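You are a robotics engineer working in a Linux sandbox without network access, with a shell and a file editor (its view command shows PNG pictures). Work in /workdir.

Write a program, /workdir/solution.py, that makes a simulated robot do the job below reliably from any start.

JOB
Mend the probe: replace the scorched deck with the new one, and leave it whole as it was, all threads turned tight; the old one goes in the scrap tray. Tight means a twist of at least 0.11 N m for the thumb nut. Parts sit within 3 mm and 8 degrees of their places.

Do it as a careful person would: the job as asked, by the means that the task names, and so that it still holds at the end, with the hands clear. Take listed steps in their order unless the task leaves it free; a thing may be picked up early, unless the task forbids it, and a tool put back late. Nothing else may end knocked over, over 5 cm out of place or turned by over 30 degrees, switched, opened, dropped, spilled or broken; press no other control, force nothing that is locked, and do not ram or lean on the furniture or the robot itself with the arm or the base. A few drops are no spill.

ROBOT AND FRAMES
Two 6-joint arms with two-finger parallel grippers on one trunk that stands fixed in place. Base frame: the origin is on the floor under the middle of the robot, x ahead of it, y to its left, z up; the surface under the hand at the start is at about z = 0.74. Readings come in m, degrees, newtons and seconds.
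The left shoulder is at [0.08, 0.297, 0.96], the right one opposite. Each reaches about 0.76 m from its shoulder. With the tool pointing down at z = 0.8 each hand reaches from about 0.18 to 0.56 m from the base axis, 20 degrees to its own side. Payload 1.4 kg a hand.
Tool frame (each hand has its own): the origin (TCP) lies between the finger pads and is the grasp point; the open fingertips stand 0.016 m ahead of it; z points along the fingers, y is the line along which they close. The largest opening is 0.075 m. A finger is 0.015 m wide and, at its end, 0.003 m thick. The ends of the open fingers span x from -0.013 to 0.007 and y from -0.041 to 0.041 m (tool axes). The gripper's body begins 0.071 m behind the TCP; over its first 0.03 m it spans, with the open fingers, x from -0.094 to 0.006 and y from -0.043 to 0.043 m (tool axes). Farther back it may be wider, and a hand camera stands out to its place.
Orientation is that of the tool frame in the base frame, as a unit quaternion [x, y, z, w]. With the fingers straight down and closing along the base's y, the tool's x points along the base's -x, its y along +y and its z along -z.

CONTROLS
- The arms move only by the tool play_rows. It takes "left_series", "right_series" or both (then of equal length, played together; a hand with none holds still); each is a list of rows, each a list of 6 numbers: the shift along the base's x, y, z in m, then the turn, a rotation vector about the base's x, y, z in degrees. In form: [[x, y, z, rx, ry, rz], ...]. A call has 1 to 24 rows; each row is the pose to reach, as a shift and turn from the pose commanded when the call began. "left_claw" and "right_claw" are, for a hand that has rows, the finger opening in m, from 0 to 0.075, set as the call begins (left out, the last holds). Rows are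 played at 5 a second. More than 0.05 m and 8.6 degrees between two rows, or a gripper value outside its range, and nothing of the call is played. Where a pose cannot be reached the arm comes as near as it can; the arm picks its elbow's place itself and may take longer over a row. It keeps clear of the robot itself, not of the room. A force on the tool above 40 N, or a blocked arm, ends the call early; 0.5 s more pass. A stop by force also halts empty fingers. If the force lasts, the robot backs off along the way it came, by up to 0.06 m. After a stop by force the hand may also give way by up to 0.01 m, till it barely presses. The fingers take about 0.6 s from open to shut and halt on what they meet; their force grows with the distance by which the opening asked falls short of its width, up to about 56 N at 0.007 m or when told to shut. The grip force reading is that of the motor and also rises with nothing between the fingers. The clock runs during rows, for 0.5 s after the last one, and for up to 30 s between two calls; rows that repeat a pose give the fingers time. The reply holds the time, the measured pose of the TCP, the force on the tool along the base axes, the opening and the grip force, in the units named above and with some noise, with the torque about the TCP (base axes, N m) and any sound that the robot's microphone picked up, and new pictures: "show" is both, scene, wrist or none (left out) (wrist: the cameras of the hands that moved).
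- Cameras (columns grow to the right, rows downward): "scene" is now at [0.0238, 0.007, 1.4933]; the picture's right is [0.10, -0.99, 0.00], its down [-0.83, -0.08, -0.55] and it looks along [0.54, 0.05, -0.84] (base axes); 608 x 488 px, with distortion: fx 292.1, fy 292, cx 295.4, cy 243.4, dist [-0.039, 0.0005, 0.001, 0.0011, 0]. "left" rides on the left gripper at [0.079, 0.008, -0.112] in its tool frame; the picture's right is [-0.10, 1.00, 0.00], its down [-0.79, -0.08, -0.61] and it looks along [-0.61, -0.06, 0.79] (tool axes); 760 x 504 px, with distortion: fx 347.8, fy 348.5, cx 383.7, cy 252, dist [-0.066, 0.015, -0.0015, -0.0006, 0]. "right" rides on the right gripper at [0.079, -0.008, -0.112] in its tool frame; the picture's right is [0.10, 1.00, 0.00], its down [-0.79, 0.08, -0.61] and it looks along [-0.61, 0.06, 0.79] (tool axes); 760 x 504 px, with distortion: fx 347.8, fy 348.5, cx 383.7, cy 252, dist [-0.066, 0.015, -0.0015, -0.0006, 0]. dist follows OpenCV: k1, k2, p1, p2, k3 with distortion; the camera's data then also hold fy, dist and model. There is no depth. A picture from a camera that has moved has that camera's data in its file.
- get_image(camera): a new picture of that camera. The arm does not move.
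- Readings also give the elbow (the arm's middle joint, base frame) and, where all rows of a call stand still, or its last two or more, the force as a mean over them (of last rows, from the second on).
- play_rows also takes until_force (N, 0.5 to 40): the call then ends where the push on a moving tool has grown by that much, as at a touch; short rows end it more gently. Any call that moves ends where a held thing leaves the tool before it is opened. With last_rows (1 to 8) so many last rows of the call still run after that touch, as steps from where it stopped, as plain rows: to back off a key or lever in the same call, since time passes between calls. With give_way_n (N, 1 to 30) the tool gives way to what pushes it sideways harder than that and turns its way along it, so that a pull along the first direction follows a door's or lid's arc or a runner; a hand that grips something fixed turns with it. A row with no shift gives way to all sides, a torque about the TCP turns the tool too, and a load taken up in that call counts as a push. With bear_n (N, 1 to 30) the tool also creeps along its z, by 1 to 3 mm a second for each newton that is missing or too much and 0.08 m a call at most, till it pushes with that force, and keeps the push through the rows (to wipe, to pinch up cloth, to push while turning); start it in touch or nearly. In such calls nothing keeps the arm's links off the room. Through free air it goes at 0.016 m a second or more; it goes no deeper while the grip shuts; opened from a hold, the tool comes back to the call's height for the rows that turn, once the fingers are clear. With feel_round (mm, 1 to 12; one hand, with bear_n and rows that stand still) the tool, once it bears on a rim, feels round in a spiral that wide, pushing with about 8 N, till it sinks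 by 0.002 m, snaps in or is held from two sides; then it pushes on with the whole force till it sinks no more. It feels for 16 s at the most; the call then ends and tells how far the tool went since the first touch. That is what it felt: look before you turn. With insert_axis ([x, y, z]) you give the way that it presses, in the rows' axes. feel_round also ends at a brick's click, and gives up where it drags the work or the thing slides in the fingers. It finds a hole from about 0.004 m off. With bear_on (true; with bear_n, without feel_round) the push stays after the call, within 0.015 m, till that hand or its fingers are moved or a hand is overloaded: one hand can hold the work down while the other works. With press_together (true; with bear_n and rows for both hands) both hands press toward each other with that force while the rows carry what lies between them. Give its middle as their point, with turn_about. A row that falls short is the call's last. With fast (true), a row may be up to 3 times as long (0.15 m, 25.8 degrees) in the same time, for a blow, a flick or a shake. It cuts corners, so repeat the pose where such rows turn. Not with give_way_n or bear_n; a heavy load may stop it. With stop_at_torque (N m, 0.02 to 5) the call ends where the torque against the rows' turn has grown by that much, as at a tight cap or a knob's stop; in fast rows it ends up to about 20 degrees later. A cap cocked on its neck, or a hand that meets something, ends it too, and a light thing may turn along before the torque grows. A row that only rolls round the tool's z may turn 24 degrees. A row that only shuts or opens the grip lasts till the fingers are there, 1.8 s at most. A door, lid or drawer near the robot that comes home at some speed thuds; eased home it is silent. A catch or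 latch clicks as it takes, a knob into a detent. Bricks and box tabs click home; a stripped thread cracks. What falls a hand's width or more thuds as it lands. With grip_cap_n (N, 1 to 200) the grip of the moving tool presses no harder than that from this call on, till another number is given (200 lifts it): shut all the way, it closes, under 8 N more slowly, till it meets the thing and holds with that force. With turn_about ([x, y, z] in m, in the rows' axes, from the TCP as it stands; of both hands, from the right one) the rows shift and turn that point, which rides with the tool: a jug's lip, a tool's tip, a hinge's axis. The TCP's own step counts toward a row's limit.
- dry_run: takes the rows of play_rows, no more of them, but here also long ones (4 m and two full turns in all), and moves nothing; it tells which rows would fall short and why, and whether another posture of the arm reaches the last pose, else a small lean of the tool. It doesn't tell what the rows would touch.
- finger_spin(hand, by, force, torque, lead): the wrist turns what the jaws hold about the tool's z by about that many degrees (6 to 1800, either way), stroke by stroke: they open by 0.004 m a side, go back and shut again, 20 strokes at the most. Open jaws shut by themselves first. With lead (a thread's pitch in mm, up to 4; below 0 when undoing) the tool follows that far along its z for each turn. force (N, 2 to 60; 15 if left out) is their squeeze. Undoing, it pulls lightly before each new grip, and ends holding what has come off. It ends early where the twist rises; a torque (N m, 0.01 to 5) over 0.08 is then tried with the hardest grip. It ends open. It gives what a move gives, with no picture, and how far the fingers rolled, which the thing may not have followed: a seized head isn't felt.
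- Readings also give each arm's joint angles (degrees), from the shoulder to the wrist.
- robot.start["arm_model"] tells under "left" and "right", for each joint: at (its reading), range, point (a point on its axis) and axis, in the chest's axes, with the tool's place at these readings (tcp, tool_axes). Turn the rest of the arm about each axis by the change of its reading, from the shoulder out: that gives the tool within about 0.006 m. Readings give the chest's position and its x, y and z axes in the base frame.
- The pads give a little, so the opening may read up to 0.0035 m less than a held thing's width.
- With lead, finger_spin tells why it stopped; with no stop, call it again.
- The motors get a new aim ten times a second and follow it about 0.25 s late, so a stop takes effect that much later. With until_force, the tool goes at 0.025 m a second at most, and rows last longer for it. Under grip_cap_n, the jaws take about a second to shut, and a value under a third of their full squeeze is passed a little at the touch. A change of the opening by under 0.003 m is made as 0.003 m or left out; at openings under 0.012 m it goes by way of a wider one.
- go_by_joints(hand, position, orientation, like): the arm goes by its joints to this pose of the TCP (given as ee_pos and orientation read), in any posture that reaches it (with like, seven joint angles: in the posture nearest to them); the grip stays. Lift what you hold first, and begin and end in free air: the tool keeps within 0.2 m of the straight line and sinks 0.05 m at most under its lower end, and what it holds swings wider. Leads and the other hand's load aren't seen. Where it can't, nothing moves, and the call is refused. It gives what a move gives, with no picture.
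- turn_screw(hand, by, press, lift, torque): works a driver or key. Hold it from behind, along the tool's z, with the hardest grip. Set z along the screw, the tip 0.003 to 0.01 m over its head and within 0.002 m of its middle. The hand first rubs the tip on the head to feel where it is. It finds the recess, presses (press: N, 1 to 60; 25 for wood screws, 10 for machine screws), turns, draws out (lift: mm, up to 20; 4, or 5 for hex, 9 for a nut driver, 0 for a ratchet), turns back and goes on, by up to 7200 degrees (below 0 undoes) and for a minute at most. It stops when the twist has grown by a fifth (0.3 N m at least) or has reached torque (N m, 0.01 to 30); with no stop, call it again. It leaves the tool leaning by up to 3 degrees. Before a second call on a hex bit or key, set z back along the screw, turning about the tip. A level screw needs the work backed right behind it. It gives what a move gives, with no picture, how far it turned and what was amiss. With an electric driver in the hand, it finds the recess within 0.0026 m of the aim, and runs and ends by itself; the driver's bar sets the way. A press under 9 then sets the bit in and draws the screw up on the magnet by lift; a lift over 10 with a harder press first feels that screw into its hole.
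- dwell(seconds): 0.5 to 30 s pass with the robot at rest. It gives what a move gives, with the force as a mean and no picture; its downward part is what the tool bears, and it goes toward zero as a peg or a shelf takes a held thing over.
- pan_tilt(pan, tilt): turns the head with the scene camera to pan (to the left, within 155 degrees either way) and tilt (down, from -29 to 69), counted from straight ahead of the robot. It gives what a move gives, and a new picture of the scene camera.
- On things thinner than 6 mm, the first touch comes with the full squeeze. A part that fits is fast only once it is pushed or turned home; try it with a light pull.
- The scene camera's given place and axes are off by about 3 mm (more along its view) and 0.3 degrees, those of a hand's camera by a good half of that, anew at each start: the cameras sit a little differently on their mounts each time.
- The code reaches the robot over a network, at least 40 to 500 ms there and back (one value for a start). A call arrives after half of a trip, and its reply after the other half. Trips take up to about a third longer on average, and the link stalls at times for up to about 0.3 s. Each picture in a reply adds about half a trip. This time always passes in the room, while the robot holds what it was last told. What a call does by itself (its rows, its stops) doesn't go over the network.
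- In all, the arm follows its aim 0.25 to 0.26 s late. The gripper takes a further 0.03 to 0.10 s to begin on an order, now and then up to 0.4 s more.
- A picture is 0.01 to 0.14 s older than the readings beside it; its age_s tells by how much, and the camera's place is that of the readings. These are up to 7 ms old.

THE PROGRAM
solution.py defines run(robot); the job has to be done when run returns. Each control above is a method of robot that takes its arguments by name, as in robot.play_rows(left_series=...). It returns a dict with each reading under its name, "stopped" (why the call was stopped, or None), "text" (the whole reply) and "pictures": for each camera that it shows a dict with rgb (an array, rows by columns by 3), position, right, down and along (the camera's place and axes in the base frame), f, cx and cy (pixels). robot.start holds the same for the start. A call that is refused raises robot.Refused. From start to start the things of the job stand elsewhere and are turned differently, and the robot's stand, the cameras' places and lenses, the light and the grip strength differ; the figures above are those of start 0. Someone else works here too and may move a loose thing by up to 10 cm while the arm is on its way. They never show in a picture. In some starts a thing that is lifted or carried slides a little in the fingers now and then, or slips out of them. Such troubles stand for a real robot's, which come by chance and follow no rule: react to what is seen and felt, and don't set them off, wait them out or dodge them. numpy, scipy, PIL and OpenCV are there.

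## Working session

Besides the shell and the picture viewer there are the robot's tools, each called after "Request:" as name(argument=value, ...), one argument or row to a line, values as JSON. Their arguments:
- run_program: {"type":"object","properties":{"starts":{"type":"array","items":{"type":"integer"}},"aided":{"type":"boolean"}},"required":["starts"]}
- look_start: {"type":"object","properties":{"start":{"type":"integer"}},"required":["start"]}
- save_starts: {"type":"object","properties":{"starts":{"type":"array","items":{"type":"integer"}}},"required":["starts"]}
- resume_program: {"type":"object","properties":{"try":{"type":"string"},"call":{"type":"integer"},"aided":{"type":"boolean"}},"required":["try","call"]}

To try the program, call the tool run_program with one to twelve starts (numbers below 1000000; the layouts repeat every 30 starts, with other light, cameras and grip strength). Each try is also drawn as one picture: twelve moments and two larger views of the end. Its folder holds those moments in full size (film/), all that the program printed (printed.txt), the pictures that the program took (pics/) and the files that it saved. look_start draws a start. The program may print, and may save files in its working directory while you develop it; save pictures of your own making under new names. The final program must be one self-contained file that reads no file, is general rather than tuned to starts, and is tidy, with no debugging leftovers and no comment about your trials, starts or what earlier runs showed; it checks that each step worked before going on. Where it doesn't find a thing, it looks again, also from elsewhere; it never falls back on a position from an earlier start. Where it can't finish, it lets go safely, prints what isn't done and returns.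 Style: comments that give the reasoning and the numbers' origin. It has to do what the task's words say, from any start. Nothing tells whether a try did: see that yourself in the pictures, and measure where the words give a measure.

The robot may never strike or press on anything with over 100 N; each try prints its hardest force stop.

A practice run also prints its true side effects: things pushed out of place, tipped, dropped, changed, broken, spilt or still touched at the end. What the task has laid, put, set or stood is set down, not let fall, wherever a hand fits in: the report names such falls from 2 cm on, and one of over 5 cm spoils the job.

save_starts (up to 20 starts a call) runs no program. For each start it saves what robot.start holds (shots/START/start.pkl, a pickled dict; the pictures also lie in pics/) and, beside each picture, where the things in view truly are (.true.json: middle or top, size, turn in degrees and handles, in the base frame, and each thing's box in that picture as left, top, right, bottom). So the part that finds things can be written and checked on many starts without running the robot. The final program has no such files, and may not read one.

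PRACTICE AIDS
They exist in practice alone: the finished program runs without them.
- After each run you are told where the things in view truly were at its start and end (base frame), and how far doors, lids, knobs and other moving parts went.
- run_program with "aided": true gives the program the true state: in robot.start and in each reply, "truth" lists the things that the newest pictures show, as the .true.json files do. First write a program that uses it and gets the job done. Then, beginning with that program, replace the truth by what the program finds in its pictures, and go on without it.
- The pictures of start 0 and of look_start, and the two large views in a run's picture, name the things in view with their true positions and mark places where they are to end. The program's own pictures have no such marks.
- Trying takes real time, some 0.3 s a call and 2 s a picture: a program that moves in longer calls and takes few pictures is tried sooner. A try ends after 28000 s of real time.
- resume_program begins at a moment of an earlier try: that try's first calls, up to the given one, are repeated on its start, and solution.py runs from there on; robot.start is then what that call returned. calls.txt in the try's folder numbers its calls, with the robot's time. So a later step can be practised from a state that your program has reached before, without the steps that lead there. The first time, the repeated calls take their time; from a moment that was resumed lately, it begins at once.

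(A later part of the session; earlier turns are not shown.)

View /workdir/pics/m.png

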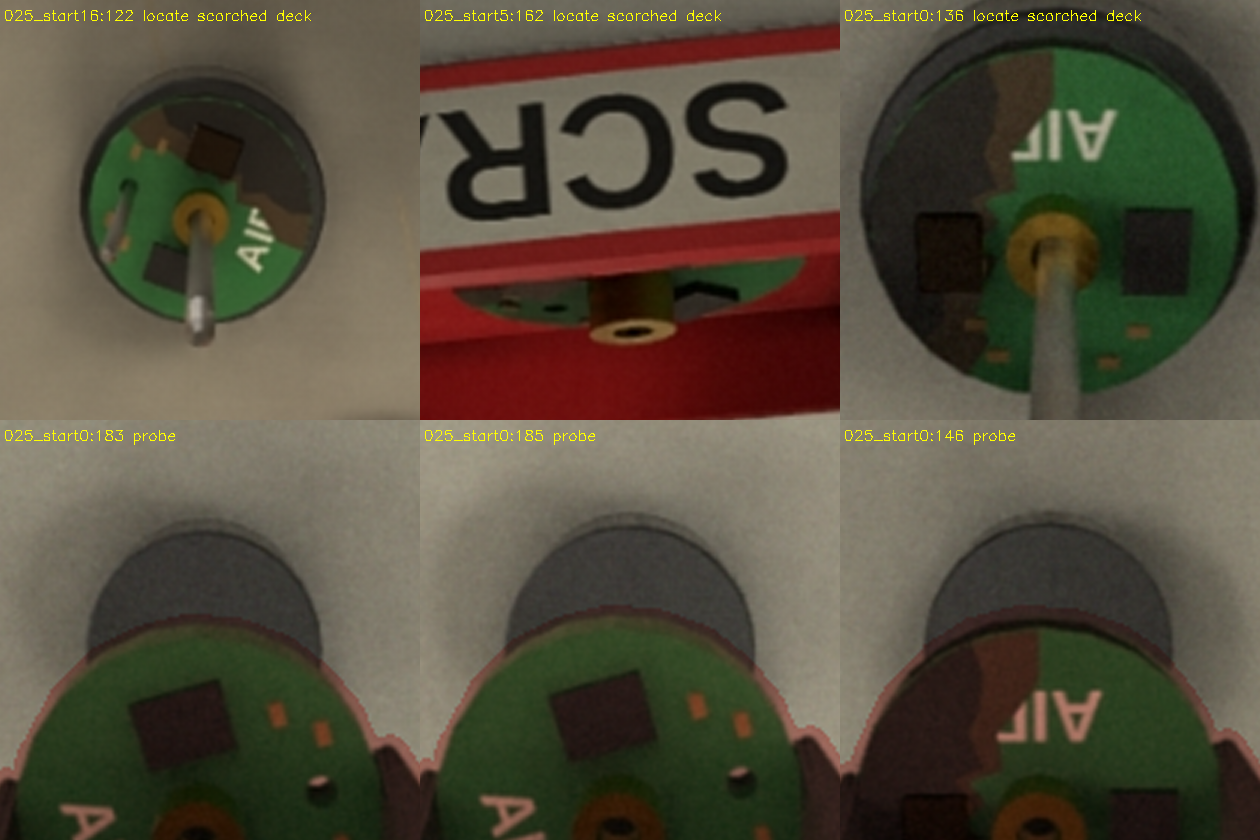

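```bash
cd /workdir; grep -B9 -A14 "#209 held" runs/025_start16/log.txt | cut -c1-170; echo; grep -B4 -A4 "#68 held" runs/025_start19/log.txt | cut -c1-170; for r in 022_start2 024_start13 025_start5 025_start16 025_start19; do echo $r $(grep -E "ON |slide (87|117|134|104) " runs/$r/log.txt | awk '{if($3=="ON")printf "| %s ",$4; else printf "%s ",$4}'); done
```

```text
[252 489]     #202 locate radio deck [ 375.1 -192.   738.3] d [-0.2  0.1 -0. ] tilt 0.3 yaw -84 good 0.95 share 1.00 | true err [ 3. -4. -2.] yaw 89 tilt 0
[252 489]     #203 keyed radio deck [ 375.1 -192.   738.3] d [-0.2  0.1 -0. ] tilt 0.4 yaw -84 good 0.90 share 1.00 | true err [ 3. -4. -2.] yaw 89 tilt 0
[254 492]     #204 locate radio deck [ 374.7 -191.2  738.7] d [-0.3  0.8  0.2] tilt 0.4 yaw -84 good 0.98 share 1.00 | true err [ 3. -3. -1.] yaw 89 tilt 0
[254 492]     #205 keyed radio deck [ 374.7 -191.2  738.7] d [-0.3  0.8  0.3] tilt 0.5 yaw -83 good 0.93 share 1.00 | true err [ 3. -3. -1.] yaw 90 tilt 0
[255 494]    shut radio deck [-0.05  2.16 -0.31] 0.049
[255 494]     #206 held radio deck [ 375.3 -193.2  738.9] d [ 0.8 -1.2  0.6] tilt 0.6 yaw -83 good 0.90 share 0.82 | true err [ 3. -3. -1.] yaw 89 tilt 0
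[255 494] ON radio deck
[257 498]     #207 held radio deck [ 283.3 -122.2  885.2] d [-0.1 -0.1  0.1] tilt 0.4 yaw -66 good 0.86 share 0.81 | true err [ 4. -2.  0.] yaw 89 tilt 0
[257 498]     #208 probe [ 284.5 -122.2  739.9] d [ 1.  -1.  -0.1] tilt 0.2 yaw 0 good 0.77 share 0.86 | true err [ 5. -2. -0.] yaw 155 tilt 0
[259 501]     #209 held radio deck [ 284.  -122.8  861.4] d [-0.5 -0.3 -5.5] tilt 0.4 yaw -63 good 0.86 share 0.87 | true err [ 4. -3.  0.] yaw 89 tilt 1
[259 501]     #210 probe [ 284.6 -123.   740.2] d [ 0.1 -0.9  0.2] tilt 0.1 yaw 0 good 0.71 share 0.82 | true err [ 5. -3.  0.] yaw 155 tilt 0
[259 501]    off [-0.66  0.2  -2.58]
[260 502]    slide 117 [ 0.41 -0.05  0.56] [ 0.7 -0.1  0.6]
[261 503]    slide 97 [-0.48  0.7   0.57] [ 0.1 -0.1  1.2]
[262 505]    slide 87 [-0.63  0.52  0.41] [-1.4 -0.2  0.8]
[263 506]    slide 81 [-0.25  0.9   3.03] [0.  1.6 6.2]
[265 509]     #211 locate radio deck [ 283.9 -122.7  824.6] d [-0.4 -0.6  0.5] tilt 0.0 yaw -65 good 0.91 share 1.00 | true err [ 4. -3.  1.] yaw 89 tilt 0
[265 509]     #212 keyed radio deck [ 283.9 -122.8  824.6] d [-0.4 -0.6  0.6] tilt 0.0 yaw -65 good 0.88 share 1.00 | true err [ 4. -3.  1.] yaw 89 tilt 0
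[265 509] STEP 18 put on the shell wall 699
[265 509] PICK shell right 0 0 [379.73 -66.63 741.16] cost 0.0
[267 512]     #213 locate shell [381.4 -69.1 740.2] d [ 1.6 -2.4 -1. ] tilt 0.0 yaw -0 good 0.85 share 1.00 | true err [ 4. -3.  0.] yaw 158 tilt 0
[268 514]     #214 locate shell [380.9 -68.7 740.4] d [-0.5  0.3  0.2] tilt 0.1 yaw -3 good 0.81 share 1.00 | true err [ 4. -3.  0.] yaw 155 tilt 0
[270 517]     #215 locate shell [380.3 -67.6 740.6] d [-0.5  1.1  0.2] tilt 0.0 yaw -3 good 0.74 share 1.00 | true err [ 3. -2.  1.] yaw 155 tilt 0
[271 519]    shut shell [0.43 2.33 0.1 ] 0.057

[88 196]    slide 132 [-0.04  0.46 -1.74] [-0.8  0.8 -2. ]
[88 196]     #66 held shell [275.   97.8 870.2] d [-0.  0. -0.] tilt 0.1 yaw 0 good 0.72 share 0.77 | true err [4. 1. 1.] yaw 53 tilt 0
[88 196]     #67 probe [275.1  98.3 739.7] d [ 0.1  0.9 -0.3] tilt 0.2 yaw -0 good 0.79 share 1.00 | true err [ 4.  1. -0.] yaw 53 tilt 0
[88 196] PARK shell left 0 [335.   5. 740.] cost 0.6
[90 200]     #68 held shell [333.3   5.4 752.1] d [ 0.6 -0.2 -6.2] tilt 0.2 yaw -3 good 0.82 share 0.80 | true err [ 4. -1.  1.] yaw 55 tilt 0
[91 201]    down [-1.54  0.71  0.39] [-2.1  3.9  3.4]
[93 204]     #69 locate shell [332.9   6.  741.4] d [-0.4  0.3  1. ] tilt 0.1 yaw -4 good 0.86 share 1.00 | true err [ 4. -0.  1.] yaw 55 tilt 0
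[93 204] STEP 9 take off the radio deck wall 324
[93 204] OFF radio deck
022_start2 | new 117 87 | camera 117 87 | compass 117 87 | radio 117 87 | shell 87 104 87 | lid 117 | nut 117
024_start13 | new 117 87 | camera 117 87 | compass 117 87 87 | radio 117 87 | shell 87 | lid 117 134 117 | nut 117
025_start5 | new 117 87 | camera 117 87 | compass 117 87 | radio 117 87 | shell 87 | lid 117 | nut 117
025_start16 | new 117 134 117 134 117 87 | camera 117 87 | compass 117 87 | radio 117 87 | shell 87 104 87 104 87 | shell 87 | lid 117 | nut 117
025_start19 | new 117 87 | camera 117 87 | compass 117 87 | radio 117 87 | shell 87 | lid 117 | nut 117
```

```bash
cd /workdir && wc -l src/*.py && cat src/g_job.py
```

```text
   88 src/a_base.py
  269 src/b_vision.py
  166 src/c_parts.py
  306 src/d_arm.py
   37 src/e_plan.py
  235 src/f_job.py
  455 src/g_job.py
 1556 total


# ---------------------------------------------------------------------------------------------
# The job
# ---------------------------------------------------------------------------------------------

STROKE = 108  # degrees to either side; the wrist rolls 118
UNDO, DO_UP = 1, -1  # the thread is right-handed: 0.8 mm a turn, 5 mm long
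LIFT = 0.105  # with the probe so high, the camera under the hand that holds its base clears the tray
TIGHT, TIGHTEN_TO = 0.11, 0.19  # N m; the readings scatter by 0.03, hence the margin


class Job(Bench):
    origin = spot = None  # where the probe stood, and where it is worked on

    # ----- Where the probe stands

    def find_things(self):
        missing = [self.probe, self.tray, self.new]
        for pan in (0, 20, -20):
            missing = missing and self.survey(missing, pan)
        for thing in missing:
            self.search(thing)
        self.origin = self.probe.p

    def choose_spot(self):
        """Choose the working arm and the probe's place. That arm lifts straight up over the rod only within
        0.33 m of its shoulder; the other reaches the probe level from 0.44 to 0.66 m."""
        probe, rest = self.probe, self.others(self.probe)
        self.worker, self.helper = sorted(self.arms, key=lambda arm: apart(probe.p, arm.shoulder))
        spots = np.vstack([probe.p, self.table.spots(probe.radius + 0.012)])
        near, far = (apart(spots, arm.shoulder) for arm in (self.worker, self.helper))
        gap = np.min([thing.gap(spots) for thing in rest], axis=0)
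        fit = (near > 0.22) & (near < 0.33) & (far > 0.44) & (far < 0.66) & (gap > probe.radius + 0.03)
        cost = apart(spots, probe.p) / 0.2 + abs(near - 0.29) / 0.08 + np.maximum(0.12 - gap, 0) / 0.02

        def bother(p):
            """What it costs to get at the new deck and the tray, with the probe standing at p."""
            origin, probe.p = probe.p, p
            grip, drop = self.best_grip(self.new, self.new.p, 0, anyhow), min(self.tray_drops().values())
            probe.p = origin
            return min(grip[0] if grip else 20, 20) + min(drop, 20)

        least = bother(None)
        best = cheapest(list(zip(cost[fit], spots[fit])), lambda p: 0.5 * (bother(p) - least))
        if best is None:
            raise Trouble("there is no free place to work on the probe")
        self.spot = best[1]
        log("SPOT", self.worker.side, self.spot * 1e3, "cost %.1f" % best[0])

    def move_probe(self, p):
        """Carry the probe by its nut, without turning it, and low, so that it would stay upright if it slipped."""
        probe, start = self.probe, at(self.probe.p)
        if apart(start, p) < 0.005 and probe in self.on_table:
            return

        def goal(arm, pitch, twist):
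            swing = wrap(-twist - arm.bearing(p))
            turn = abs(swing - np.clip(swing, -95, 95))
            return turn / 10 + hindrance(arm, probe, p, np.clip(swing, -95, 95), pitch, self.others(probe))

        arm = self.fetch(probe, goal)
        heading = arm.bearing(p) + np.clip(wrap(-arm.held_as()[1] - arm.bearing(p)), -95, 95)
        start = at(probe.p)
        way = np.linspace(start, p, 20)
        clear = (all(thing.gap(way).min() > probe.radius + 0.02 for thing in self.others(probe))
                 and (self.table.room(way[apart(way, start) > 0.1]) > probe.radius).all())
        height = (0.014 if clear else self.tray.top + 0.02) * UP
        log("CARRY", p * 1e3, heading, height)
        self.see_held(arm, arm.go(*arm.holding(start + height, heading_of(arm.R)), step=0.01, look=True))
        self.see_held(arm, arm.go(*arm.holding(p + height, heading), look=True))
        self.set_down(arm, p, heading)

    def calibrate(self):
        """Four looks at the standing probe, from all round, show most of the arm's errors."""
        arm, probe = self.worker, self.probe
        for swing in (100, 35, -35, -100):
            R = orient(arm.bearing(probe.p) + swing)
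            self.locate(arm, self.travel(arm, at(probe.p, 0.165), R, opening=self.nut.opening, look=True), probe)
        log("CALIBRATED", deg(arm.x[:9]))

    # ----- The nut

    def see_nut(self, view):
        """Find the probe under the open hand; returns by how much the nut stands above the lid."""
        probe = self.probe
        fit = Fit(view, probe.shape(), probe.p, np.eye(3), (3, 4, 1.5, 1), (16, 6))
        note(view, fit, "lid", probe.p)
        if fit.good < 0.5:
            raise Lost(probe)
        if probe in self.on_table:
            self.worker.watched = None
            self.worker.learn(view, fit, probe)
        probe.p = at(fit.p) if probe in self.on_table else fit.p
        nut = Fit(view, Shape().ring(11.7, 126).ring(2.8, 126), fit.p + 0.0025 * UP, fit.R, (0.3, 3, 0.01, 0.01), (8, 3))
        note(view, nut, "nut", fit.p)
        if nut.good < 0.5:
            raise Trouble("the nut is not on the rod")
        log("   RISE %.2f" % ((nut.p - fit.p) @ fit.R[:, 2] * 1e3))
        return (nut.p - fit.p) @ fit.R[:, 2]

    def over_nut(self, way):
        """Bring the open hand over the nut; returns the headings of a stroke, and the nut's rise."""
        start, end = self.worker.bearing(self.probe.p) + way * STROKE * np.array([-1, 1])
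        view = self.travel(self.worker, at(self.probe.p, 0.16), orient(start), opening=self.nut.opening, look=True)
        return start, end, self.see_nut(view)

    def strokes(self, way):
        """Turn the nut with the probe on the table, pressing down so that the base does not turn along.
        Yields the nut's rise before each stroke."""
        arm, shift = self.worker, np.zeros(3)
        start, end, rise = self.over_nut(way)
        yield rise
        arm.settle(grip_point(self.probe, self.probe.p, orient(start)), orient(start))
        for k in range(20):  # eleven strokes are the whole thread
            press = 13 if way == UNDO and rise < 0.0005 else 8
            aims, last = arm.roll(np.r_[self.probe.p[:2], arm.p[2]], start, end, press)
            arm.play([arm.aim, arm.q, *aims, aims[-1], last], opening=0.0, squeeze=200, fast=True)
            p = grip_point(self.probe, self.probe.p, orient(start))
            aims, _ = arm.roll(p + shift, end, start, lift=0.003)
            view = arm.play([arm.aim, *aims], opening=self.nut.opening, fast=True, look=True)
            shift += 0.4 * (p - arm.p)
            rise = self.see_nut(view)
            yield rise
        raise Trouble("the nut does not follow the thread")

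    def unscrew(self):
        for k, rise in enumerate(self.strokes(UNDO)):
            if k == 3 and rise < 0.0007:  # three strokes are 1.4 mm: the base turns along
                self.in_both_hands(UNDO)
                raise Trouble("the nut was too tight to be undone on the table")
            spare = spare + 1 if k and rise > 0.0044 else 0
            if spare > 2:
                return

    def screw_down(self):
        for rise in self.strokes(DO_UP):
            if rise < 0.0014:  # a stroke is 0.5 mm and must not meet the lid, or it spins the probe
                return

    def take_base(self):
        """The helper comes in level and takes the base of the lifted probe, which it sees from the side."""
        arm, (p, R) = self.helper, self.worker.carried()
        shape = Shape().solid(29, 0, 30).ring(29, 0, DARK).ring(29, 30).flank(29, 0, 30, DARK).flank(29, 0, 30, DARK)
        for part in (self.new, *self.decks, self.lid):
            r, z0, z1 = np.array([part.radius, part.seat, part.seat + part.face]) / MM
            shape.solid(r, z0, z1).ring(r, z0).ring(r, z1).flank(r, z0, z1)
        level = orient(arm.bearing(p), 80)
        # This arm's errors are not measured, so the first look may be 30 mm and 6 degrees off.
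        shifts, doubt, spans = lattice([0], [-18, 0, 18], [-18, 0, 18]) * MM @ turned(arm.bearing(p)).T, (10, 8, 4, 1), (24, 8)
        for back in (0.07, 0.04, 0.015, 0.0):
            turn = rot(np.cross(UP, R[:, 2])) @ level
            view = arm.go(p + 0.013 * R[:, 2] - turn @ [-0.002, 0, 0.008 + back], turn, step=0.012, look=True)
            fit = max((Fit(view, shape, p + shift, R, doubt, spans) for shift in shifts), key=lambda fit: fit.good)
            note(view, fit, "base", p)
            if fit.good > 0.5:
                p, R, shifts, doubt, spans = fit.p, fit.R, [0], (4, 4, 1, 1), (16, 5)
            elif back > 0.03:  # closer than that the hand shades the probe, and the last fit will do
                raise Trouble("the other hand does not see the probe")
        arm.relax(6, opening=0.0, squeeze=40)
        log("   helper shut", arm.opening)
        if abs(arm.opening - 2 * self.probe.radius + 0.001) > 0.003:
            raise Trouble("the other hand missed the base")

    def wring(self, start, end):
        """Turn the nut against the other hand, feeling the twist in both wrists; returns the last twist."""
        arm, way, twists = self.worker, np.sign(end - start), [0.0]
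        for stroke in range(6):
            p, heading = arm.p, start
            while abs(end - heading) > 4:
                step = way * min(24 if max(twists[-2:]) < 0.09 or way == UNDO else 10, abs(end - heading))
                aims, _ = arm.roll(p, heading, heading + step)
                arm.play(aims[1:] + aims[-1:] * 2)
                self.helper.read(arm.reply)
                heading += step
                twists.append(way * (self.helper.torque[2] - arm.torque[2]) / 2)
                log("   twist %.0f %.3f" % (heading - start, twists[-1]), arm.torque, self.helper.torque, "lag %.2f" % deg(arm.aim[5] - arm.q[5]), (arm.p - p) * 1e3, truth("base", "nut"))
                twist = np.mean(twists[-2:])
                # A long turn at one twist is the fingers slipping on the nut: they give no more.
                if way == DO_UP and (twist > TIGHTEN_TO or np.sum(np.array(twists) > TIGHT + 0.03) > 12):
                    return twist
            if way == UNDO:
                break
            self.probe.p = arm.carried()[0]
            aims, _ = arm.roll(p, end, start, lift=0.003)
            arm.relax(3, opening=self.nut.opening)
            view = arm.play(aims, fast=True, look=True)
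            with suppress(Trouble):
                self.see_nut(view)
            arm.settle(grip_point(self.probe, self.probe.p, orient(start)), orient(start), 0.002, 0.002)
            arm.relax(5, opening=0.0)
            arm.note_grip(self.probe.p, self.probe.R)
        return twist

    def in_both_hands(self, way):
        """The table's friction holds the base against no more than about 0.1 N m, and a hand that lies level
        can't get down to it there. So one hand lifts the probe by the nut, and the other holds the base."""
        worker, helper, probe = self.worker, self.helper, self.probe
        start, end, _ = self.over_nut(way)
        self.spot, R = at(probe.p), orient(helper.bearing(probe.p), 80)
        waiting = at(probe.p, LIFT + 0.013) - 0.12 * R[:, 2]
        helper.travel(waiting, R, self.travel_height(helper), opening=0.075)
        self.close_on(worker, probe, orient(start), self.see_nut)
        self.see_held(worker, worker.go(worker.p + LIFT * UP, step=0.012, look=True))
        try:
            self.take_base()
            twist = self.wring(start, end)
        finally:
            worker.relax(3, opening=0.0)
            worker.note_grip(worker.carried()[0], probe.R)
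            helper.relax(4, opening=0.075)
            helper.go(helper.p - 0.11 * helper.R[:, 2])
        self.lower_probe(worker, self.spot)
        return twist

    def lower_probe(self, arm, p):
        heading = heading_of(arm.R)
        self.see_held(arm, arm.go(*arm.holding(p + 0.012 * UP, heading), step=0.015, look=True))
        self.set_down(arm, p, heading)

    def tighten(self):
        if self.in_both_hands(DO_UP) < TIGHT + 0.02:
            raise Trouble("the nut does not come tight")

    # ----- Parts off and on

    def see_probe(self, view):
        """A close look past what the hand holds; returns how far the probe is off the table."""
        fit = Fit(view, self.probe.shape(), self.probe.p, np.eye(3), (3, 1.5, 0.3, 1))
        note(view, fit, "probe", self.probe.p)
        if fit.good < 0.4:
            raise Lost(self.probe)
        self.probe.p = at(fit.p)
        return fit.p[2] - TABLE

    def slide(self, height, heading, step=0.005, look=False):
        """Move the held part along the rod; returns by how much it stays above that height."""
        arm = self.worker
        p, R = arm.holding(at(self.probe.p, height), heading)
        view = arm.go(p, R, step=step, look=look)
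        log("   slide %.0f" % (height * 1e3), (arm.p - p) * 1e3, arm.force)
        if look:
            self.see_held(arm, view)
            if self.see_probe(view) > 0.003:
                raise Trouble(f"the probe comes up with the {arm.held.name}")
        return arm.p[2] - p[2]

    def take_off(self, part):
        log("OFF", part.name)
        arm, heading = self.worker, self.worker.bearing(self.probe.p)
        part.p, R = at(self.probe.p, part.seat), orient(heading, part.pitch)
        p = grip_point(part, part.p, R)
        view = self.travel(arm, np.r_[p[:2], max(p[2] + 0.035, TABLE + 0.15)], R, opening=part.opening, look=True)
        self.locate(arm, view, part, 0.015, part.seat)
        self.close_on(arm, part, R, lambda view: self.locate(arm, view, part, 0.012, part.seat))
        if part is not self.nut:
            part.home = yaw_of(part.R)
        try:
            heights = np.linspace(part.seat + 0.008, ROD_TOP + 0.008, int((ROD_TOP - part.seat) / 0.035) + 2)
            for height in heights:
                self.slide(height, heading, 0.008, look=True)
        except Trouble:
            if part is self.nut and arm.opening > part.width - 0.005:  # it is still on the thread
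                self.slide(part.seat - 0.002, heading)
                self.release(arm)
                self.stack.append(part)
            raise

    def onto_probe(self, part):
        """The goal of a part that is to go on: held as it came off, and so turned that the wrist has room."""
        def goal(arm, pitch, twist):
            swing = 0 if part.home is None else abs(wrap(part.home - twist - arm.bearing(self.probe.p)))
            return swing / 45 if arm is self.worker and abs(pitch - part.pitch) < 5 and swing < 75 else np.inf
        return goal

    def put_on(self, part):
        arm = self.fetch(part, self.onto_probe(part))
        log("ON", part.name)
        heading = arm.bearing(self.probe.p) if part.home is None else part.home - arm.held_as()[1]
        mouth = self.decks[-1].seat + self.decks[-1].face if part is self.shell else ROD_TOP
        view = self.travel(arm, *arm.holding(at(self.probe.p, ROD_TOP + 0.02), heading), look=True)
        self.see_held(arm, view)
        self.see_probe(view)
        for _ in range(6):
            for _ in range(3):
                arm.settle(*arm.holding(at(self.probe.p, mouth + 0.003), heading), 0.0008)
                view = arm.hold(look=True)
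                self.see_held(arm, view)
                self.see_probe(view)
                log("   off", (part.p - at(self.probe.p, mouth)) * 1e3)
                if apart(part.p, self.probe.p) < 0.001:
                    break
            if self.slide(mouth - 0.007, heading) < 0.003:
                break
            self.slide(mouth + 0.01, heading, look=True)
        else:
            raise Trouble(f"the {part.name} does not go over the rod")
        if part.keyed:
            heading = part.home - arm.held_as()[1]
            for turn in (0, 4, -4, 8, -8, 12, -12):  # the key hole has 2 degrees of play each way
                self.slide(KEY_TOP + 0.003, heading + turn, 0.008)
                if self.slide(KEY_TOP - 0.007, heading + turn) < 0.003:
                    heading += turn
                    break
            else:
                raise Trouble(f"the {part.name} does not take the key rod")
        height = arm.carried()[0][2] - TABLE
        for level in np.linspace(height, part.seat - 0.003, int(abs(height - part.seat) / 0.015) + 2)[1:]:
            if self.slide(level, heading, 0.006) > 0.006:
                raise Trouble(f"the {part.name} sticks")
        self.release(arm)
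        self.stack.append(part)
        view = arm.go(np.r_[arm.p[:2], max(TABLE + 0.15, arm.p[2] + 0.03)], look=True)
        if self.locate(arm, view, part, 0.012, part.seat) > 0.004:
            raise Trouble(f"the {part.name} is not down on its seat")
        if part.keyed:
            for deck in self.decks:
                deck.home = yaw_of(part.R)

    def remove(self, part):
        if part in self.stack:
            if part is self.nut:
                self.unscrew()
            self.take_off(part)
        if part is self.old:
            self.new.home = part.home
        elif self.worker.held is part:
            self.park(self.worker, self.onto_probe(part))

    def refit(self, part):
        if part in self.stack:  # it fell down the rod or was let go too high: take it up again
            self.take_off(part)
        self.put_on(part)

    # ----- The two decks

    def bring_near(self):
        """Stand the new deck where it can be taken for the probe, while there is still room to move."""
        goal = self.onto_probe(self.new)
        grip = self.new in self.on_table and self.best_grip(self.new, self.new.p, 0, goal)
        if not grip or grip[0] > 1.5:
            self.park(self.fetch(self.new, anyhow), goal)

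    def tray_drop(self, arm, pitch):
        """The cheapest (cost, place in the tray's frame, swing) to stand the old deck in the tray."""
        def surcharge(offset, swing):
            p = at(self.tray.p + self.tray.R @ offset, self.tray.floor)
            return hindrance(arm, self.old, p, swing, pitch, self.others(self.old), self.old.width + 0.01)

        return cheapest([(norm(offset) / 0.04 + abs(swing) / 90, offset, swing) for swing in SWINGS[:5]
                         for offset in MM * lattice([-26, -13, 0, 13, 26], [-11, 0, 11], [0])], surcharge) or [np.inf]

    def tray_drops(self):
        return {(arm, pitch): self.tray_drop(arm, pitch)[0] for arm in self.arms for pitch in (self.old.pitch, *PITCHES)}

    def scrap(self):
        old, tray, drops = self.old, self.tray, self.tray_drops()
        if old in self.on_table and tray.contains(old):
            return
        arm = self.fetch(old, lambda arm, pitch, twist: drops[arm, min((old.pitch, *PITCHES), key=lambda p: abs(p - pitch))])
        for look in (True, False):
            _, *drop = self.tray_drop(arm, arm.held_as()[0])
            if not drop:
                raise Trouble("the scrap tray is out of reach")
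            p = at(tray.p + tray.R @ drop[0], tray.floor)
            heading = arm.bearing(p) + drop[1]
            log("SCRAP", arm.side, drop, p * 1e3)
            if look:
                view = self.travel(arm, *arm.holding(p + 0.06 * UP, heading), look=True)
            else:
                view = arm.go(*arm.holding(p + 0.035 * UP, heading), look=True)
            self.see_held(arm, view)
            self.locate(arm, view, tray)
        self.set_down(arm, at(tray.p + tray.R @ drop[0], tray.floor), heading, old.width + 0.01)
        if not tray.contains(old):
            raise Trouble("the scorched deck is not in the tray")

    # ----- All in order

    def recover(self, trouble):
        """Take stock after a step has failed: what has left the fingers, and where things are now."""
        lost = [trouble.thing] if isinstance(trouble, Lost) else []
        reply = self.robot.dwell(seconds=1)
        for arm in self.arms:
            arm.read(reply)
            part, arm.watched = arm.held, None
            if part is not None and arm.opening < part.width - 0.005:
                self.release(arm)
                if part is not self.probe and apart(part.p, self.probe.p) < 0.006:
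                    self.stack.append(part)
                else:
                    part.p = at(part.p)
                    self.on_table.append(part)
                    lost.append(part)
            if arm.held is self.probe:
                p = arm.carried()[0]
                self.lower_probe(arm, self.spot if apart(p, self.spot) < 0.03 else at(p))
            arm.rise(self.travel_height(arm))
        for thing in lost:
            self.search(self.probe if thing in self.stack else thing)

    def attempt(self, step, *arguments):
        """Each step starts from the state that it finds, so it can simply be tried again."""
        trouble = None
        for _ in range(5):
            try:
                if trouble is not None:
                    self.recover(trouble)
                return step(*arguments)
            except (Trouble, self.robot.Refused) as error:
                trouble = error
                print(f"Trouble: {trouble}")
                log("TROUBLE", trouble)
        raise Trouble(str(trouble))

    def steps(self):
        upper = [*self.decks, self.shell, self.lid, self.nut]
        yield "find the probe, the new deck and the tray", self.find_things
        yield "choose a place to work", self.choose_spot
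        yield "bring the probe near", self.move_probe, self.spot
        yield "measure the arm's errors", self.calibrate
        yield "look over the table", self.survey, []
        yield "lay the new deck ready", self.bring_near
        for part in [*upper[::-1], self.old]:
            yield f"take off the {part.name}", self.remove, part
        yield "put the scorched deck in the tray", self.scrap
        for part in [self.new, *upper]:
            yield f"put on the {part.name}", self.refit, part
        yield "screw the nut down", self.screw_down
        yield "tighten the nut", self.tighten
        yield "put the probe back", self.move_probe, self.origin

    def finish(self):
        """Put down whatever is still held, and take the hands away."""
        for arm in self.arms:
            with suppress(Trouble, self.robot.Refused):
                self.recover(None)
                if arm.held is not None:
                    self.park(arm, anyhow)
            with suppress(Trouble, self.robot.Refused):
                self.rest(arm)


def run(robot):
    job = Job(robot)
    for task, *step in job.steps():
        log("STEP", task)
        try:
            job.attempt(*step)
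        except Trouble as trouble:
            print(f"Not done: could not {task} ({trouble}), nor what comes after it.")
            break
    else:
        print("Done: the new deck is in, the nut is tight and the scorched deck is in the tray.")
    job.finish()
```

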